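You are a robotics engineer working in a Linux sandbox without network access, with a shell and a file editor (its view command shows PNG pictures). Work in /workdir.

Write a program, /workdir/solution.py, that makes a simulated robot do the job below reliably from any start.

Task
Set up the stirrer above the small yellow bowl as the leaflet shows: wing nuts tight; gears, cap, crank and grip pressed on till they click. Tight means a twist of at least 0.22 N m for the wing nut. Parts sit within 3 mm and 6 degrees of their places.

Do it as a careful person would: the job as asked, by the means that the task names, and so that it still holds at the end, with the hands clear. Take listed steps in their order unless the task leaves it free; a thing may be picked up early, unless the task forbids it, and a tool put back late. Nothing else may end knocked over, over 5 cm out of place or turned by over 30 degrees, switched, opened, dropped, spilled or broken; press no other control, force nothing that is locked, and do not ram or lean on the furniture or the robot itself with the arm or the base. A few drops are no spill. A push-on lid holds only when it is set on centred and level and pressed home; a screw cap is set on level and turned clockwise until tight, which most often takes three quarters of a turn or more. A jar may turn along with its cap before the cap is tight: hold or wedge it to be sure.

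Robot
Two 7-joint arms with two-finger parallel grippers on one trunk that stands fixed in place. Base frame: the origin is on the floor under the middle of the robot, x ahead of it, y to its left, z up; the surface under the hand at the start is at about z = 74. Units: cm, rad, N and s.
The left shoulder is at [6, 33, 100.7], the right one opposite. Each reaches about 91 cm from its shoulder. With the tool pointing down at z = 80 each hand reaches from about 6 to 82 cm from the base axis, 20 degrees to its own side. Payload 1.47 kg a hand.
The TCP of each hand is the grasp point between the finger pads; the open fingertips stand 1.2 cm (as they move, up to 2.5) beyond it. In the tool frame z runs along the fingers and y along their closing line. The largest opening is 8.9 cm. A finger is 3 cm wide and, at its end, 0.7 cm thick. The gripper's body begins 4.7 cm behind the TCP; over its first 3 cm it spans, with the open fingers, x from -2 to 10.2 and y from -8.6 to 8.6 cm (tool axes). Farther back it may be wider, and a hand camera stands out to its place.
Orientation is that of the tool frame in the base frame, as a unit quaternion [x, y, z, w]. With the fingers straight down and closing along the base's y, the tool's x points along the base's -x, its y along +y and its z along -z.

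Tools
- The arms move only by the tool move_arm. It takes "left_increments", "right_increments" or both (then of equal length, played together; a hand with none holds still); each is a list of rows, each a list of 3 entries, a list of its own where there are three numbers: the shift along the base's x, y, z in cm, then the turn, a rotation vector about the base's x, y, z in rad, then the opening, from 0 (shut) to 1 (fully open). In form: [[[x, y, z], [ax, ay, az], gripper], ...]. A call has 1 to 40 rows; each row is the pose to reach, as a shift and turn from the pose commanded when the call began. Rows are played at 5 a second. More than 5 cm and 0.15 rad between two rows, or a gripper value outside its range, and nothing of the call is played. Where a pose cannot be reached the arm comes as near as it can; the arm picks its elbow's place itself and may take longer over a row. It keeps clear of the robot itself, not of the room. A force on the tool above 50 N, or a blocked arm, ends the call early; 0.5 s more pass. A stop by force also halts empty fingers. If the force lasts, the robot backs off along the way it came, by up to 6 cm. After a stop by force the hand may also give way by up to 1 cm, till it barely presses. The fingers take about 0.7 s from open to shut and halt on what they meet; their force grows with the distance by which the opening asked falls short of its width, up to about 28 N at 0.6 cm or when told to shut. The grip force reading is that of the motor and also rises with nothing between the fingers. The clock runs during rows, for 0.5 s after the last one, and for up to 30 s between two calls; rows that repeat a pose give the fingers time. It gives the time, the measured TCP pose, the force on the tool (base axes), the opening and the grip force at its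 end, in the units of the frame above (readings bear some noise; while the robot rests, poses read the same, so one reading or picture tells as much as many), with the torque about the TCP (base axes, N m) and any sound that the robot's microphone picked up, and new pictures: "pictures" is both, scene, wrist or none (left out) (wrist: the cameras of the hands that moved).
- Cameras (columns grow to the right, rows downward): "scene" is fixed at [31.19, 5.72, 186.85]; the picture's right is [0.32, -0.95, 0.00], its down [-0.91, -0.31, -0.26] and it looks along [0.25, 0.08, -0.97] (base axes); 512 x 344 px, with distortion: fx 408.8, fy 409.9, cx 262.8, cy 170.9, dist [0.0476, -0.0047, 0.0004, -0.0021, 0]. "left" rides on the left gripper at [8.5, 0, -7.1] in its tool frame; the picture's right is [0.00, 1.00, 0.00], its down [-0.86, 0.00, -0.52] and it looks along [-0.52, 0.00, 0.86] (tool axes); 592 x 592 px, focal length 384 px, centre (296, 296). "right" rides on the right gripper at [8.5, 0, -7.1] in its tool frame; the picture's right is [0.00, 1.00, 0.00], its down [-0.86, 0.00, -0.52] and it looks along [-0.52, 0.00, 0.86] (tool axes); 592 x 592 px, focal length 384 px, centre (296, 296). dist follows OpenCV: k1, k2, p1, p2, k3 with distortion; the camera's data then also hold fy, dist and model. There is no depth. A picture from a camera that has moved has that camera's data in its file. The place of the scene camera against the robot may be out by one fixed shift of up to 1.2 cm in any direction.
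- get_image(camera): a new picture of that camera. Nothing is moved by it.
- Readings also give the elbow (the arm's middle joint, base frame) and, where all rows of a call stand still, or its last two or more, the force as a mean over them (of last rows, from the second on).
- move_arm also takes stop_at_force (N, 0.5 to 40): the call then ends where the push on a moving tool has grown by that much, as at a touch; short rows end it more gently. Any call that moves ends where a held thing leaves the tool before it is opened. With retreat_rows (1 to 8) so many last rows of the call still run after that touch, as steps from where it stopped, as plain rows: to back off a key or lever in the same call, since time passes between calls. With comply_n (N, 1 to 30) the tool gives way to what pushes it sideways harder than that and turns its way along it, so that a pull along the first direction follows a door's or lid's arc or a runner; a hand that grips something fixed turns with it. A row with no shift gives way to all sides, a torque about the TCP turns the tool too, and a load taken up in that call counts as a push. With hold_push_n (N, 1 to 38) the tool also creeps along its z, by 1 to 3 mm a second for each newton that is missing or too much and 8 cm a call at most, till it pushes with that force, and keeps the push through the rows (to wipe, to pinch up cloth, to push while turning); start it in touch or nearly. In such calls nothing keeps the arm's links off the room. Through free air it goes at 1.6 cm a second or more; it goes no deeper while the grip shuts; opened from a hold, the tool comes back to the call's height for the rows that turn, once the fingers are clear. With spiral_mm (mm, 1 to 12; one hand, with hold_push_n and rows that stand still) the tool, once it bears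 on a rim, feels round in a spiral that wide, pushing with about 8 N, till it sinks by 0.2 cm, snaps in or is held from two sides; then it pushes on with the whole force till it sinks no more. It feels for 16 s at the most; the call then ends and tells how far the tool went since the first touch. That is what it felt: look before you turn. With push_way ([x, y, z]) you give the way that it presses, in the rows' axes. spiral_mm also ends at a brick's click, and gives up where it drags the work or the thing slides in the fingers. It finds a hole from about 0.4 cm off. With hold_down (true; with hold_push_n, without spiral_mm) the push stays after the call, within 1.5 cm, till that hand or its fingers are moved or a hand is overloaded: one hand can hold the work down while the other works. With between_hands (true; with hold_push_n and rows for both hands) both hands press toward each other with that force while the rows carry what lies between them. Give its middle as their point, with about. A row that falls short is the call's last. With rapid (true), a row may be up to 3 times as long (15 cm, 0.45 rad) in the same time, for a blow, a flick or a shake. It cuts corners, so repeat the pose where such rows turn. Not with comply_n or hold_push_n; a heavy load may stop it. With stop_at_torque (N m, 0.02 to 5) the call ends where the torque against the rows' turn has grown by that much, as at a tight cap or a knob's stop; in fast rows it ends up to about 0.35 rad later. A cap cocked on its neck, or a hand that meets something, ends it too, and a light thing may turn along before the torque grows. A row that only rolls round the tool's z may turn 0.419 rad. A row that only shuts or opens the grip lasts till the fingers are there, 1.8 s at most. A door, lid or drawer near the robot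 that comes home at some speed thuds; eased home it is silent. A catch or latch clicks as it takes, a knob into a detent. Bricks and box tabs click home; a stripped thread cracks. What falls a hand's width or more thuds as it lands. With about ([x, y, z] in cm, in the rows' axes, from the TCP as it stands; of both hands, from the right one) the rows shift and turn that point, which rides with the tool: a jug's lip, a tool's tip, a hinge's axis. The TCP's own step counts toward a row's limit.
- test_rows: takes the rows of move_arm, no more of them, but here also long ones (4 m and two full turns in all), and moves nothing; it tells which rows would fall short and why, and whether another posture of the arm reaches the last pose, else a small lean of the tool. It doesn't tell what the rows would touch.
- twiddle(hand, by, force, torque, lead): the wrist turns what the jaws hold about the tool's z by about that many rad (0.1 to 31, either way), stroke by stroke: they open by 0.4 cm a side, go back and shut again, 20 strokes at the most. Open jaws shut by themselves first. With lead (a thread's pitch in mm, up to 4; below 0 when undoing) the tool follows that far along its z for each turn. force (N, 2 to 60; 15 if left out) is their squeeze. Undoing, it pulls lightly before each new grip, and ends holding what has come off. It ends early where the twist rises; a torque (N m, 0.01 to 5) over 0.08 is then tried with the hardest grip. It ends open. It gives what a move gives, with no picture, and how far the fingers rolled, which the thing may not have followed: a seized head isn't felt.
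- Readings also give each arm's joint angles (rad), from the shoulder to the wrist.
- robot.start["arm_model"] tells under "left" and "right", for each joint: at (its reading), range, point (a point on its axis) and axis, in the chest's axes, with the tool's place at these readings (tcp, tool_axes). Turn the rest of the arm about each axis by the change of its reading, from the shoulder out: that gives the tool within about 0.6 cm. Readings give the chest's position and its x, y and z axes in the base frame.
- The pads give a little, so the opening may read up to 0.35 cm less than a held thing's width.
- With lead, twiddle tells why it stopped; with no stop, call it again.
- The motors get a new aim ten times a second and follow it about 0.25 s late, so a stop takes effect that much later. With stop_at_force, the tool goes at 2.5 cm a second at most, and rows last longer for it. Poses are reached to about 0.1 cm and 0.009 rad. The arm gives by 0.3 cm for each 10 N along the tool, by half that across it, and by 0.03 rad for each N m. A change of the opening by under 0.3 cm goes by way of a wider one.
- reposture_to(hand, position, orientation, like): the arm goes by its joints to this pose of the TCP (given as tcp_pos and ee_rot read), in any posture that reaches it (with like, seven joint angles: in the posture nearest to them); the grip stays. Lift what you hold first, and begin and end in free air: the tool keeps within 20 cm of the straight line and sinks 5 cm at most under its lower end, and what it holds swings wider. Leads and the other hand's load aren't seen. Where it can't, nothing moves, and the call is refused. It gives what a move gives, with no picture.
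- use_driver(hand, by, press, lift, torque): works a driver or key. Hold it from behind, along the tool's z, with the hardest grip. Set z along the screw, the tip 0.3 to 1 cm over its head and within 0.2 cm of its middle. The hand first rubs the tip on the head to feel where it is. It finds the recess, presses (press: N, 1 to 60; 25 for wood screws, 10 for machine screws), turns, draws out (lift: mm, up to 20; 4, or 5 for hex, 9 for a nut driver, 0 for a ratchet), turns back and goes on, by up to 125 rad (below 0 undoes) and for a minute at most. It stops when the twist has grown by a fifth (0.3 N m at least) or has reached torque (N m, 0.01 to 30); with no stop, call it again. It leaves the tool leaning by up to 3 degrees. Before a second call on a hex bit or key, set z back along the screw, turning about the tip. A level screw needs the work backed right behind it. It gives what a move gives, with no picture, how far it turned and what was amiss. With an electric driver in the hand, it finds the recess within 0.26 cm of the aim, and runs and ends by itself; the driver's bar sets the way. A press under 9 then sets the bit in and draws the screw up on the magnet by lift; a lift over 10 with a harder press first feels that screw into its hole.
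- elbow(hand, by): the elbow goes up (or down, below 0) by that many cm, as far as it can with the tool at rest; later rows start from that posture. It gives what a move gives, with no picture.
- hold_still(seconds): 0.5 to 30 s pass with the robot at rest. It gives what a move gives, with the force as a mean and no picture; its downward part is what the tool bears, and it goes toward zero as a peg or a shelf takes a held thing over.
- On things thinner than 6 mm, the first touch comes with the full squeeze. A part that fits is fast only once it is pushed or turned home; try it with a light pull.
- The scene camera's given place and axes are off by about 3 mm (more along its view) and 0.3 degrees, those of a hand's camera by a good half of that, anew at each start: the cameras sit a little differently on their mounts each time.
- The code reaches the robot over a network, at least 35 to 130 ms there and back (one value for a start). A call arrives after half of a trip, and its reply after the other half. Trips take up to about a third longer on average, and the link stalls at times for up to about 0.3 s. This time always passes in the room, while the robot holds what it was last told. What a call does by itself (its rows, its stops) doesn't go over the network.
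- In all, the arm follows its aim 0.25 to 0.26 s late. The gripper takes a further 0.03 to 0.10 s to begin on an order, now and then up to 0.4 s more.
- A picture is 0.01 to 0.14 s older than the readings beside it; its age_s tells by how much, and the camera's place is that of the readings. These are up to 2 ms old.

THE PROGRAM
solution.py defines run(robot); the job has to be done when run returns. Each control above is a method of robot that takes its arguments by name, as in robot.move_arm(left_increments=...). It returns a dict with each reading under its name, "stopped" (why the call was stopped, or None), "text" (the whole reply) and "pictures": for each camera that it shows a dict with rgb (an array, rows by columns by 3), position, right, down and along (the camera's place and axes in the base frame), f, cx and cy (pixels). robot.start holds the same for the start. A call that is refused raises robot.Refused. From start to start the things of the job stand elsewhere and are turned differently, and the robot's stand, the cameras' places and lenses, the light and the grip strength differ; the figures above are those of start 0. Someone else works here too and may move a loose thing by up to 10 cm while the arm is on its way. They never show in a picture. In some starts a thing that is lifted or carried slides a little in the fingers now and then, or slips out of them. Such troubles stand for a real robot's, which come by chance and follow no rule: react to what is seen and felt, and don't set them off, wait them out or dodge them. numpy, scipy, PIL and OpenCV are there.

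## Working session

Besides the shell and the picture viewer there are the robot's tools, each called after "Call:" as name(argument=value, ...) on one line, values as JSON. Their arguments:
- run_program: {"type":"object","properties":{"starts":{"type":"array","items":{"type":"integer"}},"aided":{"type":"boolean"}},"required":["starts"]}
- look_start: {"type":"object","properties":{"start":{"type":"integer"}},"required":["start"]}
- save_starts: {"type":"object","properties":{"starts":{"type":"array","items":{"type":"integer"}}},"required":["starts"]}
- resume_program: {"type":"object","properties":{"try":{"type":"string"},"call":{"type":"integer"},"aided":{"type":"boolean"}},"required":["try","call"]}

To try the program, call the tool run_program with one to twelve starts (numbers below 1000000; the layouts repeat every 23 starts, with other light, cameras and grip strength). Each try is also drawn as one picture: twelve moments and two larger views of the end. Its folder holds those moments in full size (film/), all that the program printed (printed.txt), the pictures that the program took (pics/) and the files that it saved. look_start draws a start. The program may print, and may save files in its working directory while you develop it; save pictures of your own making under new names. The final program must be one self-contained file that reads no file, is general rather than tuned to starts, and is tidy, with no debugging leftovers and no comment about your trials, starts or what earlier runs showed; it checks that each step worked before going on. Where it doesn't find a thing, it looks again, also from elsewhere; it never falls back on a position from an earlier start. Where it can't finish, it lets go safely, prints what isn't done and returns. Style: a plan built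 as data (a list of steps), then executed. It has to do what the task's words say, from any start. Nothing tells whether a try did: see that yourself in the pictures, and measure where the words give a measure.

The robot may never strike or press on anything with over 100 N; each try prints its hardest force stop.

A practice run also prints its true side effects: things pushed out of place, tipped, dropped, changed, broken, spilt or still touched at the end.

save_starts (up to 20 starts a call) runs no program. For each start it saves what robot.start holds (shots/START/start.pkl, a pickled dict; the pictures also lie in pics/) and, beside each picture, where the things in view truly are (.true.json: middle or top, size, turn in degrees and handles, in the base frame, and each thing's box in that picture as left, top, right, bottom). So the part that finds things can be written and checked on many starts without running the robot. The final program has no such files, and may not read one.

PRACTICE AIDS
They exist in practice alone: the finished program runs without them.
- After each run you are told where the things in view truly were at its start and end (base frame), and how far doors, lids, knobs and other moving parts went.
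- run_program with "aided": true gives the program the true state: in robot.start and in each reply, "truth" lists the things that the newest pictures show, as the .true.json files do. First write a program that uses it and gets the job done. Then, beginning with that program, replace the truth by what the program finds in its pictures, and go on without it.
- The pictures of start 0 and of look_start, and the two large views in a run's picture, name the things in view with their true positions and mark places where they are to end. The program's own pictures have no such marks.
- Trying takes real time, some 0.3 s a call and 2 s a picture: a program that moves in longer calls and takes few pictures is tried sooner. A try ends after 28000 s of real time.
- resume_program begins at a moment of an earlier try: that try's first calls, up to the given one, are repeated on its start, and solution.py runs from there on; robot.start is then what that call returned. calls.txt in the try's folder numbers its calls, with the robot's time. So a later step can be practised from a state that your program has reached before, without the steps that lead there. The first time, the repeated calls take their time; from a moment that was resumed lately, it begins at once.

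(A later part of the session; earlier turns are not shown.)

```bash
cd /workdir; cat src/60_grasps.py src/80_plan.py; sed -n 1,300p src/70_work.py
```

```text
# ---------------------------------------------------------------- choosing grasps

TILTS = [0.0] + [side * tilt for tilt in (0.2, 0.4, 0.6, 0.8, 1.0, 1.25, 1.5, 1.8, 2.05, 2.3, 2.7) for side in (1, -1)] + [np.pi]
HOVER = 9.0


def spins(period):
    return [turn(Z * angle) for angle in np.arange(0, 2 * np.pi - 0.01, period or np.pi / 12)]


def steepness(pose):
    """The angle between the fingers and the plumb line."""
    return math.acos(np.clip(-pose[2, 2], -1, 1))


def levelled(thing):
    """The pose of a thing; if it is round and lies, rolled so that its y is level."""
    axis = thing.pose[:3, 2]
    if thing.shape.period or abs(axis[2]) > 0.99:
        return thing.pose
    across = unit(np.cross(Z, axis))
    return frame(thing.pose[:3, 3], np.array([np.cross(across, axis), across, axis]).T)


def grasp_on(hold, tilt):
    """The tool's pose, in a thing's frame, at which the pads' lowest corner meets the hold's low end."""
    rise = 1.5 * (abs(math.cos(tilt)) + abs(math.sin(tilt)))
    return hold.pose @ shift(z=rise) @ pointing(0, tilt) @ shift(z=1.5 - tip_reach(hold.width))


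def off_table(pose, width):
    """A tool pose, lifted in the plane of the pads as far as the fingertips need."""
    fingers = finger_solids(round(width, 1)) + finger_solids(round(min(width + 1.4, FULL_WIDTH), 1))
    lowest = min(apply(pose, solid.points)[:, 2].min() for solid in fingers)
    upward = Z - pose[2, 1] * pose[:3, 1]
    return frame(upward / upward[2] * max(TABLE + 0.2 - lowest, 0)) @ pose


def bite(hold, grasp):
    """How long a piece of the hold lies between the pads."""
    line = apply(inverse(grasp) @ hold.pose, np.outer(np.linspace(0, hold.length, 40), Z))
    depth = tip_reach(hold.width) - line[:, 2]
    return hold.length * np.mean((np.abs(line[:, 0]) < 1.5) & (depth > -0.01) & (depth < 4))


@dataclass
class Reach:
    """One way for a hand to come to a thing or to a place."""

    cost: float
    pose: np.ndarray
    hover: np.ndarray
    joints: np.ndarray
    opening: float
    spin: np.ndarray        # the move that shows no change in the thing and that this way takes for granted


def awkwardness(arm, pose):
    """The cost of a tool pose: for leaning, for reaching across, and for being like one that failed."""
    across = max(-pose[1, 3] * arm.chain.side - 15, 0)
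    failures = sum(np.linalg.norm(difference(pose, failed) * (1, 1, 1, 12, 12, 12)) < 4 for failed in arm.shunned)
    return steepness(pose) ** 2 + 3 * pose[2, 1] ** 2 + 0.002 * across ** 2 + 0.7 * failures


def best_reach(arm, options, width, around, everything):
    """The best Reach among options of (spin, poses from the innermost to the hover), or None."""
    body = np.vstack([solid.points for solid in HAND_BODY])
    options = [(spin, poses) for spin, poses in options if np.linalg.norm(poses[0][:3, 3] - arm.chain.points[0]) < 92
               and apply(poses[0], body)[:, 2].min() > TABLE]
    if not options:
        return None
    inner, within = arm.chain.solve([poses[0] for _, poses in options])
    options, inner = list(itertools.compress(options, within)), inner[within]
    if not options:
        return None
    outer, within = arm.chain.solve([poses[-1] for _, poses in options], near=inner)
    within &= np.maximum(np.abs(inner[:, 6]), np.abs(outer[:, 6])) < 2.75
    costs = ([awkwardness(arm, poses[0]) for _, poses in options] + 0.04 * np.abs(outer - arm.joints).max(1)
             + 0.03 * np.abs(outer[:, 6]) + 0.1 * inner[:, 4] ** 2
             + np.maximum(1 - np.minimum(inner[:, 3], outer[:, 3]), 0))
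    best = None
    for k in sorted(np.flatnonzero(within), key=lambda k: costs[k]):
        if best and best.cost <= costs[k]:
            break
        spin, poses = options[k]
        if min(map(everything.link_gap, arm.chain.forward(np.array([inner[k], outer[k]]))[1])) < 1:
            continue
        for spare in (2.0, 1.4, 0.8):
            opening = min(width + spare, FULL_WIDTH)
            if everything.gap(poses[0], hand_solids(opening), 0.1) < 0.08:
                continue
            gap = min(around.gap(raised(pose, 0.8), hand_solids(opening), 1.0) for pose in poses)
            cost = costs[k] + 1.5 * (1 - gap) ** 2 + 0.15 * (2 - spare) ** 2
            if gap > 0.15 and (not best or cost < best.cost):
                best = Reach(cost, poses[0], poses[-1], outer[k], opening, spin)
            if gap > 0.9:
                break
    return best


@dataclass
class Place:
    """Where a thing is to go, and how it gets there from above."""

    pose: np.ndarray
    period: float           # the turns about its z that are as good; 0 for any
    depth: float = 0.0      # how far it sinks after its first possible touch
    drop: float = 0.0       # how far above its seat it may be let go
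    tilt: float = 3.0       # the greatest angle of the fingers to its z
    steady: bool = True     # whether it stays as it is let go


@dataclass
class Pick:
    """One way for an arm to take a thing."""

    arm: Arm
    hold: Hold
    grasp: np.ndarray       # the tool's pose in the thing's frame
    reach: Reach

    @property
    def cost(self):
        return self.reach.cost + self.hold.cost


def pick_at(arm, thing, hold, tilt, around):
    """The best Pick by one arm at one hold and tilt, or None."""
    pose, moves, options = levelled(thing), spins(thing.shape.period), []
    if thing.shape.flip is not None:
        moves += [thing.shape.flip @ spin for spin in moves]
    for spin in moves:
        tool = pose @ spin @ grasp_on(hold, tilt)
        if steepness(tool) < 1.15 and abs(tool[2, 1]) < 0.56 + 0.25 * abs(hold.pose[2, 1]):
            tool = off_table(tool, hold.width)
            if bite(hold, inverse(pose @ spin) @ tool) > min(0.6 * hold.length, 1.2):
                options.append((spin, [tool @ shift(z=-back) for back in (0, 2, 5, HOVER)]))
    everything = Obstacles([thing])
    if options and everything.gap(options[0][1][0], finger_solids(round(hold.width + 0.5, 1)), 0.1) < -0.1:
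        return None
    everything.cloud = np.vstack([everything.cloud, around.cloud])
    reach = best_reach(arm, options, hold.width, around, everything)
    return reach and Pick(arm, hold, inverse(pose @ reach.spin) @ reach.pose, reach)


def picks(arms, thing, around, most_tilt=np.pi, most_cost=np.inf):
    """The ways to take a thing, the straightest first."""
    for tilt, hold, arm in itertools.product(TILTS, thing.shape.holds, arms):
        pick = abs(tilt) <= most_tilt and hold.cost < most_cost and pick_at(arm, thing, hold, tilt, around)
        if pick:
            yield pick


def reach_place(arm, place, width, grasp, around):
    heights = np.linspace(place.drop, place.depth + 4.5, 4)
    tools = [(spin, place.pose @ spin @ grasp) for spin in spins(place.period)]
    options = [(spin, [raised(tool, height) for height in heights]) for spin, tool in tools if steepness(tool) < 1.65]
    return best_reach(arm, options, width, around, around)


def best_pick(candidates, place, around, good=0.0):
    """The Pick that brings a thing to a place at the least cost, or at a good one, with that cost."""
    least, best = np.inf, None
    for pick in candidates:
        lean = steepness(place.pose @ pick.grasp) ** 2 if place.pose[2, 2] > 0.99 else 0.0
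        if least < lean + 0.3 or least < good:
            break
        put = pick.cost + lean < least and reach_place(pick.arm, place, pick.hold.width, pick.grasp, around)
        if put and pick.cost + put.cost < least:
            least, best = pick.cost + put.cost, pick
    return least, best


def make_plan():
    """The leaflet's steps in their order; x runs along the base toward the robot's left."""
    sides = (("left", ROD_SPREAD), ("right", -ROD_SPREAD))
    plan, level = [Step("bowl", BOWL, "base", shift(z=PLATE_TOP), 1.5)], PLATE_TOP
    for shape, height in ((PILLAR, 8.15), (CLAMP, 1.0), (SPACER, 2.2)):
        plan += [Step(f"{side} {shape.name}", shape, "base", shift(x, 0, level) @ turn(Z * np.pi * (x > 0)),
                      ROD_TOP - level, stop=1.0 if shape is PILLAR else 0.0, enough=1.6) for side, x in sides]
        level += height
    plan.append(Step("bridge", BRIDGE, "base", shift(z=level), ROD_TOP - level, enough=0.9))
    level += 1.2
    plan += [Step(f"{side} wing nut", NUT, "base", shift(x, 0, level), ROD_TOP - level, "screw", 0.9)
             for side, x in sides]
    return plan + [
        Step("white beater", WHITE, "bridge", shift(BEATER_SPREAD, 0, 1.2), 11.1, stop=0.2, enough=1.65),
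        Step("red beater", RED, "bridge", shift(-BEATER_SPREAD, 0, 1.2), 11.1, stop=0.2, enough=1.65),
        Step("left gear", GEAR, "white beater", shift(z=1.4), 2.98, "press", 0.5),
        Step("right gear", GEAR, "red beater", shift(z=1.4), 3.88, "press", 0.5),
        Step("cap", CAP, "white beater", shift(z=3.4), 0.98, "press", 0.5),
        Step("crank", CRANK, "red beater", shift(z=3.4) @ turn(Z * np.pi), 1.88, "press", 0.5),
        Step("grip", GRIP, "crank", shift(CRANK_THROW, 0, 2.8), 1.53, "press", 0.5)]


# ---------------------------------------------------------------- the work

@dataclass(eq=False)
class Step:
    """One part of the leaflet and its place on a part mounted before."""

    name: str
    shape: Shape
    carrier: str
    seat: np.ndarray        # its pose in the carrier's frame
    depth: float            # how far it slides down to get there
    finish: str = "set"     # "set", "screw" or "press"
    stop: float = 0.0       # how far above its seat the sliding ends
    enough: float = 0.0     # from how far above its seat it falls home by itself


LEVEL = np.array([1, 1, 0, 0, 0, 1])    # the parts of a move that leave a thing on its level
DOWNWARD = [0, 0, -1]
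PECKS = np.array([(0, 0, 0)] + [(radius * math.cos(angle), radius * math.sin(angle), 0)
                                for radius, count in ((1, 6), (1.9, 11)) for angle in np.arange(count) * 10 * np.pi / count])
GIVE = 0.015            # cm for each N across the tool
THREAD_LENGTH, THREAD_START, THREAD_PITCH, NUT_TORQUE = 1.47, 0.75, 0.125, 0.33


def nearest_spin(pose, like):
    """A pose turned about its own z to be as like another as it can."""
    left = pose[:3, :3].T @ like[:3, :3]
    return pose @ turn(Z * math.atan2(left[1, 0] - left[0, 1], left[0, 0] + left[1, 1]))


def refit(thing, view, others, prior, reaches=(8, 6, 4, 3, 2, 2)):
    """The thing as a view shows it."""
    trial = Thing(thing.shape, thing.pose)
    fit([trial], [view], [other for other in others if other is not thing], reaches, [prior])
    if not thing.shape.period:
        trial.pose = nearest_spin(trial.pose, thing.pose)
    return trial


def in_hand_ways(tool):
    """Shifts along a tool's x and z, and turns about its x and y."""
    return np.kron(np.eye(2), tool[:3, :3].T)[[0, 2, 3, 4]]


def locate(thing, view, others, prior, moves):
    """Fits a thing from where it is thought to be and from the likeliest of some moves; returns its match and it."""
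    others = [other for other in others if other is not thing]
    scores, pixels = edge_scores(thing, view, others, moves)
    starts = [thing.pose]
    if pixels.shape[1] > 30:
        for _ in range(3):
            best = scores.argmax()
            starts.append(moves[best] @ thing.pose)
            scores[np.linalg.norm(pixels - pixels[best], axis=2).mean(1) < 5] = -np.inf
    fits = [refit(Thing(thing.shape, start), view, others, prior, (6, 4, 3, 2, 2)) for start in starts]
    merits = [edge_match([seen], [view], others) for seen in fits]
    best = int(np.argmax(np.add(merits, 0.06 * np.eye(len(fits))[0])))
    return merits[best], fits[best]


def squared(part, hold, tool):
    """The pose of a part once the pads have centred its hold between them and turned it into their plane."""
    across, line = tool[:3, 1], part.pose @ hold.pose
    middle = apply(line, Z * hold.length / 2)
    spin = np.cross(across, line[:3, 2]) * (across @ line[:3, 2]) * (part.shape is not BOWL)
    return frame(middle - across * (across @ (middle - tool[:3, 3]))) @ turn(spin) @ frame(-middle) @ part.pose


def tipped(shape):
    """Ways to let go of a thing from which it may fall into its first rest, the least tipped first."""
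    pitch, roll = shape.rests[0]
    ways = ((1, 0), (-1, 0), (0, 1), (0, -1)) if shape.period else ((1, 0),)
    return [(pitch + angle * a, roll + angle * b) for angle in (0.5, 0.9, 1.2) for a, b in ways]


class Worker(Room):
    """Takes parts and mounts them."""

    def __init__(self, robot, plan):
        super().__init__(robot)
        self.plan, self.mounted, self.cleared = plan, {}, []

    def loose(self, shape=None):
        return [thing for thing in self.things if thing.shape.holds and not thing.carrier and shape in (None, thing.shape)]

    def place_for(self, step):
        period = 0.0 if step.finish == "screw" else step.shape.period
        tilt = {"set": 1.6, "press": 0.8, "screw": 0.0}[step.finish]
        drop = 0.0 if step.finish == "press" else step.stop
        return Place(self.planned(step.carrier).pose @ step.seat, period, step.depth, drop, tilt)

    def planned(self, name):
        """A part as it is mounted, or as it will be."""
        if name in self.mounted:
            return self.mounted[name]
        step = next(step for step in self.plan if step.name == name)
        return Thing(step.shape, self.planned(step.carrier).pose @ step.seat)

    def next_step(self, shape):
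        return next((step for step in self.plan if step.shape is shape and step.name not in self.mounted), None)

    def site(self, step):
        """What stays on the table, and the stirrer as it will stand before a step."""
        fixtures = [thing for thing in self.things if not thing.shape.holds] + self.feet
        return fixtures + [self.planned(earlier.name) for earlier in self.plan[:self.plan.index(step)]]

    def resting_places(self, thing, rest):
        """Free places on the table where a thing could be put down, the handiest first."""
        others = [other for other in self.things if other is not thing] + self.site(self.plan[-1])
        shape, tree = thing.shape, cKDTree(Obstacles(others).cloud[:, :2])
        spots = corners(np.arange(32, 72, 3), np.arange(-60, 76, 3), (TABLE,))
        reaches = np.array([np.linalg.norm((spots - arm.chain.points[0])[:, :2], axis=1) for arm in self.arms])
        clear = tree.query(spots[:, :2])[0]
        far = reaches.max(0) if self.nearest_arm(thing.heart) is self.right else np.abs(reaches[0] - 46) + 50
        upright, tried = not shape.period and rest == (0, 0), []
        for k in np.argsort(np.maximum(far, 58) - 2 * np.minimum(clear, 10)):
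            if clear[k] < 4 or any(np.linalg.norm(spots[k] - spot) < 7 for spot in tried):
                continue
            for yaw in [0] if upright else np.arange(0, shape.period or 2 * np.pi, np.pi / 4):
                pose = resting(shape, rest, yaw, spots[k, :2])
                points = apply(pose, shape.cloud)
                if tree.query(points[:, :2])[0].min() > 2.5 and self.on_table(points) > 6:
                    tried.append(spots[k])
                    yield Place(pose, shape.period)

    def route(self, part, step, around, ahead, good=0.0):
        """The cost and the Pick of the best way from where a part lies straight to its place."""
        place = self.place_for(step)
        return best_pick(picks(self.arms, part, around, place.tilt, 1.0), place, ahead, good)

    def plan_move(self, part):
        """A Pick and a resting place, if possible one from which the part can be mounted; or None."""
        around, step, shape = self.obstacles(part), self.next_step(part.shape), part.shape
        candidates = sorted(picks(self.arms, part, around), key=lambda pick: pick.cost)
        ahead, fallback = Obstacles(self.site(step)), None
        present = min(shape.rests, key=lambda rest: np.linalg.norm((resting(shape, rest, 0) - levelled(part))[2, :3]))
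        for rest in dict.fromkeys([shape.rests[0], present]) if candidates else ():
            for stop in itertools.islice(self.resting_places(part, rest), 24):
                pick = best_pick(candidates[:24], stop, around, 2.5)[1]
                if pick:
                    fallback = fallback or (pick, stop)
                    if self.route(Thing(shape, stop.pose), step, around, ahead, 3.0)[0] < 3.0:
                        return pick, stop
        if candidates and part.pose[2, 2] < 0.5 and not shape.wires:
            for rest, drop in itertools.product(tipped(shape), (0.0, 1.5, 3.0)):
                for stop in itertools.islice(self.resting_places(part, rest), 16):
                    stop.drop, stop.steady = drop, False
                    pick = best_pick(sorted(candidates, key=lambda pick: steepness(stop.pose @ pick.grasp))[:6], stop, around, 9)[1]
                    if pick:
                        return pick, stop
        return fallback

    def lying_on(self, part):
        """The loose things that lie on a part."""
        tree = cKDTree(part.cloud)
        for other in self.loose():
            gaps, nearest = tree.query(other.cloud)
            rise = (other.cloud - part.cloud[nearest])[gaps < 0.7, 2]
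            if other is not part and len(rise) and rise.mean() > 0.15:
                yield other

    def in_the_way(self, part):
        """A loose thing without which a part could be taken, or None."""
        tree = cKDTree(part.cloud)
        near = sorted(self.loose(), key=lambda other: tree.query(other.cloud)[0].min())[1:4]
        return next((other for other in near if any(picks(self.arms, part, self.obstacles(part, other)))), None)

    def move_aside(self, part, patience=2):
        """Puts a part in a handier place, after whatever keeps it from being taken."""
        move = self.plan_move(part)
        if move:
            self.trace("route", part, pick=move[0], direct=False)
            self.take(move[0], part)
            return self.put_down(move[0].arm, move[1])
        other = patience and self.in_the_way(part)
        if not other:
            raise Trouble(f"there is no way to take the {part.shape.name}")
        self.move_aside(other, patience - 1)

    def others(self, thing):
        return [other for other in self.things if other is not thing]

    def forget(self, part):
        """Gives up what was known of a part, and looks for it round where it was."""
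        self.things.remove(part)
        if part.doubts > 2:
            self.phantoms.append(part.heart)
        found = self.search(part.shape, [part.heart])
        if found and np.linalg.norm(found.heart - part.heart) < 0.6:
            found.doubts = part.doubts + 1

    def take(self, pick, part):
        arm, hold, reach = pick.arm, pick.hold, pick.reach
        part.pose = levelled(part) @ reach.spin
        arm.shunned.append(reach.pose)
        self.travel(arm, reach.hover, reach.joints)
        if arm.width < 6:
            arm.set_width(FULL_WIDTH)
        view, others, span = arm.picture(), self.others(part), np.linspace(-1, 1, 13)
        moves = moves_about(part.heart, np.eye(6)[[0, 1, 5]], span, span, 0.2 * span[::3])
        seen = locate(part, view, others, FLAT, moves)[1]
        self.trace("hover", seen, view, part.pose)
        if match(seen, [view], others) < SURE - 0.1 * part.doubts:
            self.forget(part)
            raise Trouble(f"the {part.shape.name} is not where it was")
        part.pose = seen.pose
        goal = off_table(part.pose @ pick.grasp, hold.width)
        arm.aim(goal @ shift(z=-4), opening=reach.opening)
        arm.glide(goal, pace=0.5, stop_at_force=5)
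        if not arm.stopped:
            arm.set_width(0)
        self.trace("closed", part)
        if arm.stopped or arm.width < 0.2 or abs(arm.width + 0.1 - hold.width) > 0.5 or not self.anchor(arm, part, hold):
            arm.set_width(reach.opening)
            arm.glide(reach.hover, pace=1.5)
            arm.set_width(FULL_WIDTH)
            self.forget(part)
            raise Trouble(f"the fingers missed the {part.shape.name}")
        self.lift(arm)
        arm.shunned.pop()

    def anchor(self, arm, part, hold):
        """Measures how the fingers have closed on a part that still lies; whether it is there."""
        part.pose = squared(part, hold, arm.pose)
        view, others, span = arm.picture(), self.others(part), np.linspace(-1, 1, 11)
        pads, axes = apply(part.pose @ hold.pose, Z * hold.length / 2), part.pose[:3, :3]
        if part.shape is BOWL:
            shifts, turns = (0.15, 0.15, 0.1), (0.03, 0.03, 0.05)
            moves = moves_about(pads, in_hand_ways(arm.pose)[1:], 0.5 * span, 0.1 * span, 0.1 * span)
        else:
            shifts, turns = (0.1, 0.1, 0.01), (0.001, 0.001, 0.05)
            moves = moves_about(pads, [*np.eye(6)[:2], (0, 0, 0, *axes[:, 2])], 0.3 * span, 0.3 * span,
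                                0.15 * span * bool(part.shape.period))
        lever = pads - part.pose[:3, 3]
        prior = stiffness((*shifts, 9, 9, 9), lever=lever) + stiffness((9, 9, 9, *turns), axes, lever)
        merit, seen = locate(part, view, others, prior, moves)
        self.trace("anchor", seen, view, part.pose)
        if merit > 0.3:
            part.pose = seen.pose
        if merit > 0.3 - 0.1 * part.doubts or part.shape.colour and colour_match(part, view) > 0.4:
            arm.held, arm.grasp = part, inverse(part.pose) @ arm.pose
        return arm.held is part

    def lift(self, arm):
        """Draws the held part clear of what is round it: straight up, or else back along the fingers."""
        obstacles, ways = self.obstacles(), []
        for way in Z, unit(0.3 * Z - arm.pose[:3, 2]):
            gaps = [obstacles.gap(frame(way * length) @ arm.held.pose, arm.held.shape.solids + arm.held.shape.wires)
                    for length in range(20)]
            poses = [frame(way * length) @ arm.pose for length in range(20)]
            length = next((k for k in range(4, 20) if gaps[k] > 2.8), 7)
            tightest = min(obstacles.gap(pose, hand_solids(arm.width), 0.3) for pose in poses[1:length])
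            ways.append((min(min(gaps[1:length]) - gaps[0], 0) + tightest + 0.25 * (way is Z), poses[length]))
        arm.glide(max(ways, key=lambda way: way[0])[1], pace=1.5, rest=0)
        arm.check_way()

    def follow_slide(self, arm, view):
        """Takes account of how the held part has moved in the fingers."""
        part, rim = arm.held, arm.held.shape is BOWL
        pads, span = apply(arm.pose, Z * (tip_reach(arm.width) - 1)), np.linspace(-1, 1, 9)
        spreads = (0.3, 0.1, 0.3, 0.1, 0.1, 0.03) if rim else (0.1, 0.02, 0.3, 0.003, 0.1, 0.01)
        ways = in_hand_ways(arm.pose)
        ways[0] = np.r_[-Z, 0, 0, 0]
        moves = moves_about(pads, ways, np.arange(0, 0.9, 0.1), (-0.3, 0, 0.3) if rim else (0,),
                            0.1 * span if rim else (0,), np.arange(-0.4, 0.41, 0.025))
        axes, lever = arm.pose[:3, :3], pads - part.pose[:3, 3]
        merit, seen = locate(part, view, (), stiffness(spreads, axes, lever), moves)
        steady = refit(part, view, (), stiffness((0.04, 0.02, 0.04, 0.001, 0.001, 0.003), axes, lever), (3, 2, 2))
        if merit < max(0.3, edge_match([steady], [view]) + 0.1 * (not rim)):
            seen = steady
        self.trace("held", seen, view, part.pose)
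        part.pose, arm.grasp = seen.pose, inverse(seen.pose) @ arm.pose

    def follow_stirrer(self, view):
        """Takes account of how the stirrer has been shifted; whether the view leaves no doubt that it is there."""
        if "crank" in self.mounted:
            self.follow_crank(view)
        parts = list(self.mounted.values())
        whole, others = joined(parts), [thing for thing in self.things if thing not in parts]
        if len(outline(whole, view, others)[0]) < 120:
            return True
        span = np.linspace(-1, 1, 15)
        moves = moves_about(whole.pose[:3, 3], np.eye(6)[[0, 1, 5]], 1.4 * span, 1.4 * span, 0.1 * span)
        merit, seen = locate(whole, view, others, stiffness((0.15, 0.15, 0.002, 0.0002, 0.0002, 0.01)), moves)
        self.trace(f"stirrer {merit:.2f} {len(outline(whole, view, others)[0])} {difference(seen.pose, self.base.pose)[[0, 1, 2, 5]].round(2)}")
        if merit > 0.25:
            self.move_along(self.base, seen.pose)
        return merit > 0.2

    def follow_crank(self, view):
        """Takes account of how far the crank has been turned."""
        crank = self.mounted["crank"]
        turned = [Thing(CRANK, crank.pose @ turn(Z * angle)) for angle in np.arange(0, 2 * np.pi, 0.05)]
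        others = self.others(crank)
        seen = refit(max(turned, key=lambda thing: colour_match(thing, view)), view, others,
                     stiffness((0.1, 0.1, 0.02, 0.005, 0.005, 0.2)))
        self.trace("turned", seen, view, crank.pose)
        if match(seen, [view], others) > max(SURE - 0.1, match(crank, [view], others)):
            self.move_along(crank, moved(crank.pose, difference(seen.pose, crank.pose) * LEVEL))
```

```bash
cd /workdir; sed -n 301,600p src/70_work.py
```

```text
    def refit_carrier(self, thing, view):
        """Fits a thing that takes other parts."""
        if thing.shape.tips:
            spreads = (0.07, 0.07, 0.002, 0.0002, 0.0002, 0.005) if thing is self.base else (
                0.1, 0.1, 0.005, 0.001, 0.001, 0.05)
            seen = refit(Thing(thing.shape.tips, thing.pose), view, self.others(thing), stiffness(spreads), (6, 4, 3, 2, 2))
        else:
            seen = refit(thing, view, self.things, stiffness((0.05, 0.05, 0.01, 0.001, 0.001, 0.004)), (4, 3, 2, 2))
        self.trace("carrier", seen, view, thing.pose)
        self.move_along(thing, seen.pose)

    def move_along(self, thing, pose):
        """Gives a thing a new pose, and moves what it carries with it."""
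        change = pose @ inverse(thing.pose)
        for other in self.things:
            carrier = other
            while carrier and carrier is not thing:
                carrier = carrier.carrier
            if carrier:
                other.pose = change @ other.pose

    def find_base_again(self):
        """Looks for the stirrer round where it stood."""
        before = self.base.pose
        views = self.two_looks(before[:3, 3])
        if not views or all(map(self.follow_stirrer, views)):
            return
        others = [thing for thing in self.things if thing not in self.mounted.values()]
        pose = find_large(BASE, views, before[:2, 3], (14, 14), others).pose
        self.move_along(self.base, pose @ turn(Z * np.pi * (pose[:3, 0] @ before[:3, 0] < 0)))
        if not all(map(self.follow_stirrer, views)):
            self.move_along(self.base, before)

    def bring(self, arm, place):
        """Carries what the hand holds to above a place, high enough to see past it if it can, and looks there."""
        reach = reach_place(arm, place, arm.width, arm.grasp, self.obstacles())
        if not reach:
            raise Trouble("the place is out of reach")
        poses = [raised(reach.hover, height) for height in (0, 3, 8)]
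        postures, within = arm.chain.solve(poses, near=reach.joints)
        target = apply(place.pose, circle(0.5, place.depth + arm.held.shape.points[:, 2].min()))
        for k, pose in enumerate(poses):
            back = arm.grasp @ inverse(pose)
            eye, points = apply(arm.grasp, MOUNT[:3, 3]), apply(back, target)
            within[k] &= not any(solid.hides(eye, points, 0.2).any() for solid in arm.held.shape.solids)
        arm.shunned.append(reach.pose)
        self.travel(arm, poses[within.argmax()], postures[within.argmax()])
        arm.shunned.pop()
        view = arm.picture()
        self.follow_slide(arm, view)
        return reach, view

    def let_go(self, arm, opening, height):
        arm.held = None
        arm.set_width(opening)
        back = arm.pose @ shift(z=-4.5)
        arm.glide(back, pace=1.2, rest=0)
        arm.glide(raised(back, height), opening=FULL_WIDTH)

    def put_down(self, arm, place):
        part = arm.held
        reach, _ = self.bring(arm, place)
        goal = raised(place.pose @ reach.spin @ arm.grasp, place.drop)
        arm.glide(raised(goal, 1.2))
        arm.check_way()
        arm.glide(raised(goal, -0.3), pace=0.2, stop_at_force=3)
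        self.trace("down", part, None, place.pose @ reach.spin)
        self.let_go(arm, reach.opening, 4)
        part.pose = place.pose @ reach.spin
        if not place.steady:
            self.forget(part)

    def sink(self, arm, goal, free_torque=None):
        """Lowers the tool to a pose, unless the held part bears on something; whether it is there freely."""
        start = arm.pose[2, 3] - goal[2, 3]
        slow = np.linspace(min(start, 0.8), 0, 7)
        heights = [*np.linspace(start, slow[0], int(np.ceil((start - slow[0]) / 2)) + 1)[1:], *slow[1:]]
        arm.follow([raised(goal, height) for height in heights], stop_at_force=4)
        self.trace("sunk", arm.held, None, goal @ inverse(arm.grasp))
        return arm.pose[2, 3] - goal[2, 3] < 0.2 and (
            free_torque is None or np.linalg.norm((arm.torque - free_torque)[:2]) < 0.15)

    def slide_on(self, arm, step, seat):
        """Lowers the held part over the edges on its way, pecking round where it catches; whether it gets there."""
        goal, torque, spacing = seat @ arm.grasp, arm.torque, 0.16
        edges = np.arange(step.depth - 0.3, 0, -0.3) if step.shape is BRIDGE else (
            step.depth - 0.4 - np.array((0, THREAD_LENGTH) if step.carrier == "base" else (0,)))
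        for level in [*edges[edges > step.stop + 0.2], step.stop - 0.05]:
            for count, offset in enumerate(spacing * PECKS):
                trial = frame(offset) @ goal
                if count:
                    arm.follow([raised(arm.commanded, 0.15), raised(trial, (arm.pose - goal)[2, 3] + 0.15)])
                free = self.sink(arm, raised(trial, level), torque if level > 0 else None)
                if arm.slipped:
                    return False
                if arm.snapped or not free and (arm.pose - goal)[2, 3] < step.enough:
                    return True
                goal = frame((GIVE * arm.force + 0.7 * offset * free) * (1, 1, 0)) @ goal
                if free:
                    break
            else:
                return False
            spacing = 0.08
        return True

    def press(self, arm, seat):
        """Pushes the held part down, harder and harder while it bears on its place; whether it snaps home."""
        if self.sink(arm, raised(arm.pose, seat[2, 3] - 0.6 - arm.held.pose[2, 3])):
            return arm.snapped
        for force in (10, 14, 20):
            if not arm.snapped and not arm.slipped and arm.held.pose[2, 3] > seat[2, 3] - 0.7:
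                arm.play(STILL * 6, hold_push_n=force, push_way=DOWNWARD)
                self.trace(f"pressed {force}", arm.held, None, seat)
        return arm.snapped

    def screw(self, arm, seat):
        """Turns the nut down in half turns, about the axis that the hand feels, till the twist says that it is tight."""
        nut, height = arm.held, THREAD_START
        axis = frame(np.r_[nut.pose[:2, 3], seat[2, 3]], seat[:3, :3])
        for _ in range(22):
            stroke = np.clip(2.0 - arm.chain.roll_sense * arm.joints[6], 0.2, np.pi)
            poses = [axis @ turn(-Z * angle) @ inverse(axis) @ arm.pose for angle in np.linspace(0, stroke, 24)[1:]]
            arm.follow(poses, hold_push_n=3, stop_at_torque=NUT_TORQUE)
            self.trace("stroke", nut, None, axis)
            if arm.stopped and "torque" in arm.stopped and nut.pose[2, 3] < seat[2, 3] + 0.25:
                return True
            yielded = (arm.pose - poses[-1])[:3, 3] + GIVE * arm.force
            axis = frame(yielded * (0.4, 0.4, 0) * (stroke > 2)) @ axis
            height = max(height - THREAD_PITCH * stroke / (2 * np.pi), 0)
            arm.held = None
            arm.set_width(5.6)
            nut.pose = nearest_spin(raised(axis, height), nut.pose)
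            tool = nearest_spin(nut.pose @ grasp_on(NUT.holds[0], 0), arm.pose)
            arm.follow([tool @ turn(-Z * angle) for angle in [*np.linspace(0, np.pi, 9), np.pi, np.pi]],
                       [5.6] * 10 + [0], rapid=True)
            arm.held, arm.grasp = nut, inverse(nut.pose) @ arm.pose
        return False

    def set_on(self, arm, step):
        """Carries the held part to its place and slides it on; returns the Reach, the seat and whether it is on."""
        carrier = self.mounted[step.carrier]
        for _ in range(3):
            place = self.place_for(step)
            reach, view = self.bring(arm, place)
            if not self.follow_stirrer(view):
                self.find_base_again()
            elif np.linalg.norm((self.place_for(step).pose - place.pose)[:3, 3]) < 1:
                break
        self.refit_carrier(carrier, view)
        seat = carrier.pose @ step.seat @ reach.spin
        arm.aim(raised(seat @ arm.grasp, step.depth + 0.4))
        self.trace("above", arm.held, None, raised(seat, step.depth + 0.4))
        on = not arm.slipped and self.slide_on(arm, step, seat)
        return reach, seat, on and (step.finish != "press" or arm.snapped or self.press(arm, seat))

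    def draw_off(self, arm, step, seat):
        """Lifts the held part off its place again; whether it comes."""
        arm.glide(raised(arm.pose, seat[2, 3] + step.depth + 1.5 - arm.held.pose[2, 3]), pace=0.5, stop_at_force=7)
        return not arm.stopped

    def mount(self, arm, step):
        part, arm.snapped = arm.held, False
        for _ in range(2):
            reach, seat, on = self.set_on(arm, step)
            if on or arm.slipped or not self.draw_off(arm, step, seat):
                break
            arm.shunned.append(reach.pose)
        else:
            raise Trouble(f"the {step.name} does not go on")
        fast = step.finish == "set" or on and (step.finish == "press" or self.screw(arm, seat))
        self.let_go(arm, reach.opening, max(step.depth - 2, 3))
        self.confirm(arm, step, part, fast)

    def glances(self, arm, spot):
        """Pictures of a spot: from where the hand is, if it points down, and then from two sides."""
        if steepness(arm.pose) < 0.85:
            yield arm.picture()
        for more in 0, 1.6:
            view = self.look(arm, spot, 24, yaw_of(arm.pose @ DOWN) + more, -0.3)
            if view:
                yield view

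    def seen_at(self, step, part, seat, views):
        """A part as some views show it at its seat, or caught on the way there."""
        others, play, fits = self.others(part), 0.3 if step.shape is BOWL else 0.1, []
        for height in 0, 1.2, max(step.depth - THREAD_LENGTH, 0.5), step.depth:
            seen = Thing(step.shape, raised(seat, height))
            fit([seen], views, others, (8, 6, 4, 3, 2, 2), [stiffness((play, play, 0.1, 0.02, 0.02, 0.2))])
            seen.pose = seen.pose if step.shape.period else nearest_spin(seen.pose, seat)
            seen.merit = match(seen, views, others) + 0.1 * (height == 0)
            fits.append(seen)
        return max(fits, key=lambda seen: seen.merit)

    def confirm(self, arm, step, part, fast):
        """Looks whether a part sits in its place, and notes it as mounted or as loose."""
        carrier, views, seen = self.mounted[step.carrier], [], None
        for view in self.glances(arm, part.heart):
            views.append(view)
            self.follow_stirrer(view)
            seat = carrier.pose @ step.seat
            seat = nearest_spin(seat, part.pose) if step.finish == "screw" else seat
            seen = self.seen_at(step, part, seat, views)
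            self.trace("mounted", seen, view, seat)
            error = difference(seen.pose, seat)
            seated = seen.merit > 0.45 and max(np.linalg.norm(error[:2]), abs(error[2]), 2.7 * np.linalg.norm(error[3:])) < 0.23
            if fast and (seated or step.finish != "set"):
                part.pose = moved(seat, error * LEVEL * seated)
                part.carrier, self.mounted[step.name] = carrier, part
                for thing in carrier, part:
                    if thing.shape.tips:
                        self.refit_carrier(thing, view)
                return
        if seen and seen.merit > 0.5:
            part.pose = seen.pose
        else:
            self.forget(part)
        raise Trouble(f"the {step.name} is not home")

    def free_hands(self):
        """Puts down whatever a hand still holds after a trouble, or looks for what it has lost."""
        arm = self.active
        part = arm.held
        if arm.slipped:
            arm.held = None
            arm.glide(raised(arm.pose, 4), opening=FULL_WIDTH)
            self.forget(part)
        elif part:
            self.lift(arm)
            around = self.obstacles()
            for drop, rest in itertools.product((0, 0.6, 1.5), part.shape.rests):
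                for stop in itertools.islice(self.resting_places(part, rest), 16):
                    stop.drop = drop
                    if reach_place(arm, stop, arm.width, arm.grasp, around):
                        return self.put_down(arm, stop)
            raise Trouble(f"there is no place for the {part.shape.name}")

    def advance(self, step):
        """Mounts a step's part, or does the next thing that is needed for that."""
        if not self.loose(step.shape):
            self.search_table(step.shape)
        place, parts = self.place_for(step), self.loose(step.shape)
        if not parts:
            raise Trouble(f"no {step.shape.name} is in sight")
        seat = cKDTree(apply(place.pose, step.shape.cloud))
        blockers = [other for other in self.loose() if other not in parts and seat.query(other.cloud)[0].min() < 0.7]
        free = [part for part in parts if not any(self.lying_on(part))]
        if blockers or not free:
            return self.move_aside(blockers[0] if blockers else next(self.lying_on(parts[0])))
        routes = []
        for part in free:
            around = self.obstacles(part)
            routes.append((*self.route(part, step, around, around), part))
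        cost, pick, part = min(routes, key=lambda route: route[0])
        if not pick:
            return self.move_aside(part)
        self.trace(f"route {cost:.1f}", part, pick=pick, direct=True)
        self.take(pick, part)
        self.mount(pick.arm, step)

    def persist(self, name, action, tries):
        """Repeats an action, with free hands, till it tells that its work is done; whether it is."""
        for _ in range(tries):
            try:
                self.free_hands()
                if action():
                    return True
            except (Trouble, self.robot.Refused) as trouble:
                print(f"{name}: {trouble}")
                self.trace(f"!! {trouble}")
        return False

    def clear_site(self):
        """Moves one part that lies where the stirrer goes or would be shut in by it; whether none is left."""
        stirrer = cKDTree(Obstacles(self.planned(step.name) for step in self.plan).cloud)
        for part in self.loose():
            if not self.next_step(part.shape):
                continue
            site = Obstacles(self.site(self.next_step(part.shape)))
            if part.shape is not BOWL and self.cleared.count(part) < 2 and (
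                    stirrer.query(part.cloud)[0].min() < 1.0
                    or not any(pick.cost < 2.5 for pick in picks(self.arms, part, site))):
                self.cleared.append(part)
                self.move_aside(part)
                return False
        return True

    def perform(self, step):
        """Works at a step till it is done; whether it is."""
        return self.persist(step.name, lambda: self.advance(step) or step.name in self.mounted, 16)
```

```bash
cd /workdir; for f in ed.py base.py t_det.py t_plan.py v_views.py v_multi.py sum.sh lg.sh load.py; do echo "## $f"; cat dev/$f; done; ls runs | tail -12; ls pics | head -50
```

```text
## ed.py
def sub(path,old,new,count=1):
    path='/workdir/'+(path if '/' in path else f'src/{path}.py'); s=open(path).read(); assert old in s,(path,old); open(path,'w').write(s.replace(old,new,count))
def between(path,a,b,new):
    path='/workdir/'+(path if '/' in path else f'src/{path}.py'); s=open(path).read(); i=s.index(a); j=s.index(b,i) if b else len(s); open(path,'w').write(s[:i]+new+s[j:])
## base.py
import sys,pickle,glob,types
sys.path.insert(0,'/workdir/dev')
for f in sorted(glob.glob('/workdir/src/*.py')): exec(compile(open(f).read(),f,'exec'))
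from camtools import montage
np.set_printoptions(precision=3,suppress=True,linewidth=160)
def fake_arm(name='left'): return types.SimpleNamespace(name=name,width=8.88,camera_error=np.eye(4),tint=(0.2,-0.33),camera_offset=np.zeros(3))
def draw(view,things,scale=3,crop=None,others=()):
    im=cv2.resize(view.rgb.astype(np.uint8),None,fx=scale,fy=scale,interpolation=cv2.INTER_CUBIC)
    allp=[]
    for t in things:
        p,n=outline(t,view,others); uv=(view.project(p)+.5)*scale-.5; allp.append(uv)
        for u,v in uv: cv2.circle(im,(int(round(u)),int(round(v))),0 if scale<3 else 1,(0,255,0),-1)
    if crop:
        a=np.vstack(allp); c=((a.min(0)+a.max(0))/2).astype(int) if len(a) else np.array([296*scale]*2)
        im=cv2.copyMakeBorder(im,crop,crop,crop,crop,0)[c[1]+crop//2:c[1]+crop+crop//2,c[0]+crop//2:c[0]+crop+crop//2]
    return im[::-1,::-1]
def numfit(make,p0,sig,views,arm,cal=True,reaches=(6,6,4,4,3,3,2,2,2,1.5,1.5)):
    """make(p)->things; numeric fit of params and camera."""
    p=np.array(p0,float); sig=np.array(sig,float); n=len(p)
    for reach in reaches:
        T=make(p); Ts=[make(p+1e-2*np.eye(n)[i]) for i in range(n)]
        H=np.diag(np.r_[1/sig**2,[1/.17**2]*3,[1/.003**2]*3]) ; g=np.zeros(n+6)
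        ce=difference(arm.camera_error,np.eye(4)); g[:n]=-(p-p0)/sig**2; g[n:]=-np.diag(H)[n:]*ce
        if not cal: H[n:,n:]+=np.eye(6)*1e14
        tot=[]
        for v in views:
            for k,t in enumerate(T):
                O=T+getattr(v,'others',[]); P,N=outline(t,v,O)
                if len(P)<6: continue
                off,w,_,Jc=edge_equations(P,N,v,reach)
                V=apply(t.pose,np.vstack([s.src for s in t.shape.solids]+t.shape.rims)); uv=v.project(V)
                own=np.concatenate([[i]*len(s) for i,s in enumerate([s.src for s in t.shape.solids]+t.shape.rims)])
                d,idx=cKDTree(V).query(P,k=2); wt=d[:,::-1]/(d.sum(1,keepdims=True)+1e-9)
                J=np.zeros((len(P),n))
                for i in range(n):
                    t2=Ts[i][k]; dv=(v.project(apply(t2.pose,np.vstack([s.src for s in t2.shape.solids]+t2.shape.rims)))-uv)/1e-2
                    J[:,i]=((dv[idx]*wt[...,None]).sum(1)*N).sum(1)
                J=np.c_[J,Jc]; H+=J.T@(J*w[:,None]); g+=J.T@(w*off); tot.append(np.c_[off,w])
        d=np.linalg.solve(H,g); p+=d[:n]; arm.camera_error=moved(arm.camera_error,d[n:])
    tot=np.vstack(tot); print('rms',np.sqrt((tot[:,0]**2*tot[:,1]).sum()/tot[:,1].sum()),'w',tot[:,1].mean(),'cam',difference(arm.camera_error,np.eye(4))*[1,1,1,57.3,57.3,57.3])
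    return p,np.sqrt(np.diag(np.linalg.inv(H)))[:n]
_oi=Solid.__init__
def _ni(self,*g):
    _oi(self,*g); self.src=np.vstack(g)
Solid.__init__=_ni
import os,json,re
@functools.lru_cache(None)
def offsets(path):
    d=os.path.dirname(path)
    if os.path.exists(d+'/offsets.pkl'): return pickle.load(open(d+'/offsets.pkl','rb'))
    st=pickle.load(open('/workdir/shots/%s/start.pkl'%d.split('start')[1],'rb'))
    return {n:Arm(types.SimpleNamespace(start=st),n).camera_offset for n in('left','right')}
def load_views(path):
    arms={}
    out=[]
    for p in pickle.load(open(path,'rb')):
        a=arms.setdefault(p['hand'],fake_arm(p['hand'])); a.camera_offset=p['offset'] if 'offset' in p else offsets(path)[p['hand']]; a.width=p.get('width',8.88)
        v=View(p,a); v.tag=p['tag']; out.append(v)
    return out,arms
def ortho(view,z,x0,x1,y0,y1,s=8,grid=None):
    Xg,Yg=np.meshgrid(np.arange(x1,x0,-1/s),np.arange(y1,y0,-1/s),indexing='ij')
    im=view.sample(view.rgb,view.project(np.stack([Xg,Yg,np.full_like(Xg,z)],-1))).clip(0,255).astype(np.uint8)
    if grid:
        for x in range(int(np.ceil(x0/grid))*grid,int(x1)+1,grid):
            r=int((x1-x)*s); cv2.line(im,(0,r),(8,r),(0,255,0)); cv2.putText(im,str(x),(10,r+4),0,.4,(0,255,0))
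        for y in range(int(np.ceil(y0/grid))*grid,int(y1)+1,grid):
            c=int((y1-y)*s); cv2.line(im,(c,0),(c,8),(0,255,0)); cv2.putText(im,str(y),(c-8,20),0,.4,(0,255,0))
    return im
def survey(i): return load_views(sorted(glob.glob(f'/workdir/runs/0??_start{i}/views.pkl'))[0])
SH={s.name:s for s in (BASE,RACK,STRIP,LEAFLET,BOWL,BRIDGE)+LOOSE}
SH.update({'tips '+n:s.tips for n,s in SH.items() if s.tips}); Arm.trace=Room.trace=lambda *a,**k:None
def shots(run):
    S=pickle.load(open(f'/workdir/runs/{run}/shots.pkl','rb')); arms={}; V={}
    for s in S:
        a=arms.setdefault(s['hand'],fake_arm(s['hand'])); a.width=s['width']; a.camera_error=s['err']; a.tint=s['tint']; a.camera_offset=offsets(f'/workdir/runs/{run}/x')[s['hand']]
        if s['n'] not in V: V[s['n']]=View(dict(s['cam'],rgb=cv2.imread(f'/workdir/runs/{run}/v{s["n"]:03d}.png')[...,::-1]),a)
        s['view']=V[s['n']]; s['thing']=Thing(SH[s['shape']],s['pose'])
    return S,arms
## t_det.py
exec(open('/workdir/dev/base.py').read())
from truth import things as truth
import time
NM={'stirrer base':BASE,'small folding bowl':BOWL,'stirrer bridge':BRIDGE,'long pillar':PILLAR,'short spacer':SPACER,'rim clamp':CLAMP,'wing nut':NUT,'beater gear':GEAR,'spindle cap':CAP,'red beater':RED,'white beater':WHITE,'stirrer crank':CRANK,'crank grip':GRIP}
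def centre(t): P=t.shape.points; return apply(t.pose,(P.min(0)+P.max(0))/2)
def detect(i,V,A):
    robot=types.SimpleNamespace(start=pickle.load(open(f'/workdir/shots/{i}/start.pkl','rb')))
    w=Worker(robot,make_plan()); it=iter(V); w.look=lambda *a,**k:next(it,None)
    for a in w.arms: a.glide=lambda *a,**k:None
    w.arms=[A['left'],A['right']]
    for a in w.arms: a.glide=lambda *a,**k:None; a.pose=np.eye(4)
    w.survey(); return w
if __name__=='__main__':
  for i in map(int,sys.argv[1:]):
    V,A=survey(i); V=[v for v in V if v.tag=='s']; t0=time.time()
    T=detect(i,V,A).things; b=T[0].pose[:2,3]
    s=f'{i} {time.time()-t0:.0f}s n={len(T)} '+' '.join(f'{t.shape.name[:2]}{100*t.merit:.0f}'+(f'L{np.degrees(np.arccos(min(t.pose[2,2],1))):.0f}' if t.pose[2,2]<.8 else '') for t in T if t.shape in LOOSE and (t.merit<.55 or t.pose[2,2]<.8 and not(t.shape in(RED,WHITE) and abs(t.pose[2,2]-.08)<.01)))
    E=[]
    for g in truth(i):
        if g['name'] not in NM: continue
        c=[centre(t)-g['centre'] for t in T if t.shape is NM[g['name']]]
        e=min(c,key=np.linalg.norm) if c else np.ones(3)*99
        if np.linalg.norm(e)>.27: s+=f' !{g["name"]}{e.round(2)}'
    print(s,flush=True)
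    pickle.dump([(t.shape.name,t.pose) for t in T],open(f'/workdir/pics/det{i}.pkl','wb'))
## t_plan.py
exec(open('/workdir/dev/base.py').read())
import time
OUT=[]
def g(self,goal,*a,opening=None,**k):
    q,ok=self.chain.solve(goal,near=self.joints); self.joints=q[0]; self.pose=goal; self.stopped=None
    if opening: self.width=opening
    if not ok[0]: OUT.append('!glide')
def sw(self,goal,joints): self.pose,self.joints,self.stopped=goal,joints,None
def swp(self,P): self.pose,self.joints,self.stopped=self.chain.forward(P[-1:])[0][0],P[-1],None
Arm.glide=g; Arm.swing=sw; Arm.sweep=swp
def take(w,pick,part):
    a=pick.arm; part.pose=levelled(part)@pick.reach.spin; a.shunned.append(pick.reach.pose)
    w.travel(a,pick.reach.hover,pick.reach.joints); a.width=pick.hold.width; a.shunned.pop()
    a.held,a.grasp=part,pick.grasp; a.glide(pick.reach.pose); part.pose=a.pose@inverse(a.grasp); w.lift(a)
    OUT.append(f'[{part.shape.name[:3]}{part.shape.holds.index(pick.hold)}{a.name[0]} {steepness(pick.reach.pose):.1f}c{pick.cost:.1f}')
def put(w,a,place,tag='*'):
    part=a.held; reach=reach_place(a,place,a.width,a.grasp,w.obstacles())
    if not reach: raise Trouble('out of reach')
    w.travel(a,reach.hover,reach.joints); a.held=None; a.glide(raised(reach.pose@shift(z=-4.5),max(place.depth-2,3)),opening=8.88)
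    part.pose=place.pose; OUT.append(f'/{steepness(reach.pose):.1f}c{reach.cost:.1f}{tag}'+(str(place.pose[:2,3].round().astype(int)) if tag else '')+']'); return part
def mount(w,a,step):
    part=put(w,a,w.place_for(step),''); part.carrier=w.mounted[step.carrier]; w.mounted[step.name]=part
Worker.take=take; Worker.put_down=put; Worker.mount=mount
Room.search_table=lambda w,s:None
def setup(i):
    robot=types.SimpleNamespace(start=pickle.load(open(f'/workdir/shots/{i}/start.pkl','rb')))
    w=Worker(robot,make_plan()); w.things=[Thing(SH[n],p) for n,p in pickle.load(open(f'/workdir/pics/det{i}.pkl','rb'))]
    w.base,w.leaflet=w.things[:2]
    if w.base.pose[1,0]<0: w.base.pose=w.base.pose@turn(Z*np.pi)
    w.chart_table([v for v in survey(i)[0] if v.tag=='s']); w.mounted['base']=w.base; w.active=w.right
    for a in w.arms: a.glide(raised(a.pose,5))
    return w
if __name__=='__main__':
  for i in map(int,sys.argv[1:]):
    w=setup(i); s=f'{i}:'; T0=time.time()
    for step in w.plan:
        t0=time.time(); OUT.clear()
        for _ in range(6):
            try:
                if step is w.plan[0] and not w.clear_site(): continue
                w.advance(step)
            except Trouble as e: OUT.append(f'!!{e}'); w.left.held=w.right.held=None; break
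            if step.name in w.mounted: break
        if step.name not in w.mounted:
            part=(w.loose(step.shape) or [Thing(step.shape,np.eye(4))])[0]; part.pose=w.place_for(step).pose; OUT.append('!!FAIL')
            part.carrier=w.mounted[step.carrier]; w.mounted[step.name]=part
        o=''.join(OUT); dt=time.time()-t0
        if '!' in o or '*' in o or dt>8 or max(map(float,re.findall(r'c(\d+\.\d)',o)))>1: s+=f' {o}{dt:.0f}s'
    print(s,f'total {time.time()-T0:.0f}s',flush=True)
## v_views.py
"""v_views.py scale file.pkl... : the raw views"""
exec(open('/workdir/dev/base.py').read())
sc=float(sys.argv[1]); ims=[]
for p in sys.argv[2:]:
    p,*ks=p.split(':')
    for k,v in enumerate(load_views('/workdir/runs/'+p)[0]):
        if ks and str(k) not in ks: continue
        im=cv2.resize(v.rgb.astype(np.uint8),None,fx=sc,fy=sc,interpolation=cv2.INTER_AREA); cv2.putText(im,f'{p[-12:]} {k}',(4,14),0,.45,(255,255,0)); ims.append(im)
montage(ims,max(1,min(len(ims),1600//ims[0].shape[1])),'/workdir/pics/a.png',1)
## v_multi.py
"""v_multi.py scale crop run:n[:k] ... : pictures with fitted outlines, centred on the k-th shot"""
exec(open('/workdir/dev/base.py').read())
sc=float(sys.argv[1]); crop=int(sys.argv[2]); ims=[]; cache={}
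for a in sys.argv[3:]:
    run,n,*k=a.split(':'); n=int(n)
    if '_' not in run: run=run.replace('.','_start')
    if run not in cache: cache[run]=shots(run)[0]
    ss=[s for s in cache[run] if s['n']==n]; v=ss[0]['view']; v.arm.camera_error=ss[0]['err']
    im=cv2.resize(v.rgb.astype(np.uint8),None,fx=sc,fy=sc,interpolation=cv2.INTER_CUBIC)
    for s,c in zip(ss,[(0,255,0),(255,0,255),(0,255,255),(255,0,0)]*3):
        for u,w in (v.project(outline(s['thing'],v,[x['thing'] for x in ss if x['shape']!=s['shape']])[0])+.5)*sc-.5: im[int(round(w)),int(round(u))]=c
    if crop:
        c=(v.project(ss[int(k[0]) if k else 0]['thing'].heart)*sc).astype(int).clip(crop//2,int(592*sc)-crop//2); im=im[c[1]-crop//2:c[1]+crop//2,c[0]-crop//2:c[0]+crop//2].copy()
    cv2.putText(im,f'{run[-7:]} {n} {ss[0]["tag"]} {ss[0]["shape"]}',(4,14),0,.45,(255,255,0)); ims.append(im)
montage(ims,max(1,min(len(ims),1600//ims[0].shape[1])),'/workdir/pics/a.png',1)
## sum.sh
#!/bin/bash
# sum.sh batch : troubles and the number of sinks for each step
for r in /workdir/runs/$1_*; do echo "== $(basename $r): $(awk '/== cp/{if(n!="")printf "%s ",n; n=0} / sunk /{n++} END{print n}' $r/log.txt)"; grep -E '!!|RAWX|50 N|thud' $r/log.txt | sed -E 's/ +/ /g; s/the //g' | cut -c1-90 | awk '{k=$0; sub(/^ ?[0-9]+ /,"",k); if(k!=p) printf "%s;", $0; p=k} END{if(NR)print ""}'; done
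## lg.sh
#!/bin/bash
# lg.sh run from to [grep -v pattern]
awk -v a=$2 -v b=$3 '$1>=a && $1<=b' /workdir/runs/$1/log.txt | grep -vE "${4:-^$}" | grep -vE '~ row [0-9]+ : force \| $' | sed -E 's/ +/ /g; s/-0\.0+([] ])/0\1/g; s/([[ ])0\.0+([] ])/\10\2/g; s/([[ ])0\.0+([] ])/\10\2/g; s/([[ -])0\.([0-9])/\1.\2/g; s/the readings are.*//; s/stopped \(.*//; s/direct=//; s/ j7.*//; s/^ //' | { [ -n "$TQ" ] && cat || sed -E 's/ T\[[^]]*\]//'; } | cut -c1-130
## load.py
exec(open('/workdir/dev/base.py').read())
import io
os.chdir('/tmp'); RESUME=None
exec(open('/workdir/dev/x_trace.py').read()); Room.trace=lambda *a,**k:None
import __main__
def cp(run,k): return restore(f'/workdir/runs/{run}/cp{k:02d}.pkl',None)
print=_print
019_start4
019_start7
019_start8
020_start14
021_start27
021_start30
021_start31
021_start33
021_start37
021_start38
021_start39
021_start42
a.png
b.png
d10_2.pkl
d10_3.pkl
d10_4.pkl
d10_7.pkl
det0.pkl
det1.pkl
det10.pkl
det11.pkl
det12.pkl
det13.pkl
det14.pkl
det15.pkl
det16.pkl
det17.pkl
det18.pkl
det19.pkl
det2.pkl
det20.pkl
det21.pkl
det3.pkl
det4.pkl
det5.pkl
det6.pkl
det7.pkl
det8.pkl
det9.pkl
scenes.png
```

```bash
cd /workdir; export OMP_NUM_THREADS=1 OPENBLAS_NUM_THREADS=1; python dev/v_views.py 0.66 021_start27/views.pkl:5:6:7:8; ls runs/*_start22 | head -3; ls -d runs/*start22; cat dev/truth.py
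```

```text
runs/014_start22:
calls.txt
cp00.pkl
runs/014_start22
runs/018_start22
import json,sys,pickle
def things(i):
    out=[]
    for c in ['scene','right','left']:
        d=json.load(open(f'/workdir/shots/{i}/pics/000_{c}.true.json'))
        for t in d['things']:
            if not any(o['name']==t['name'] and o['centre']==t['centre'] for o in out): out.append(t)
    return out
```

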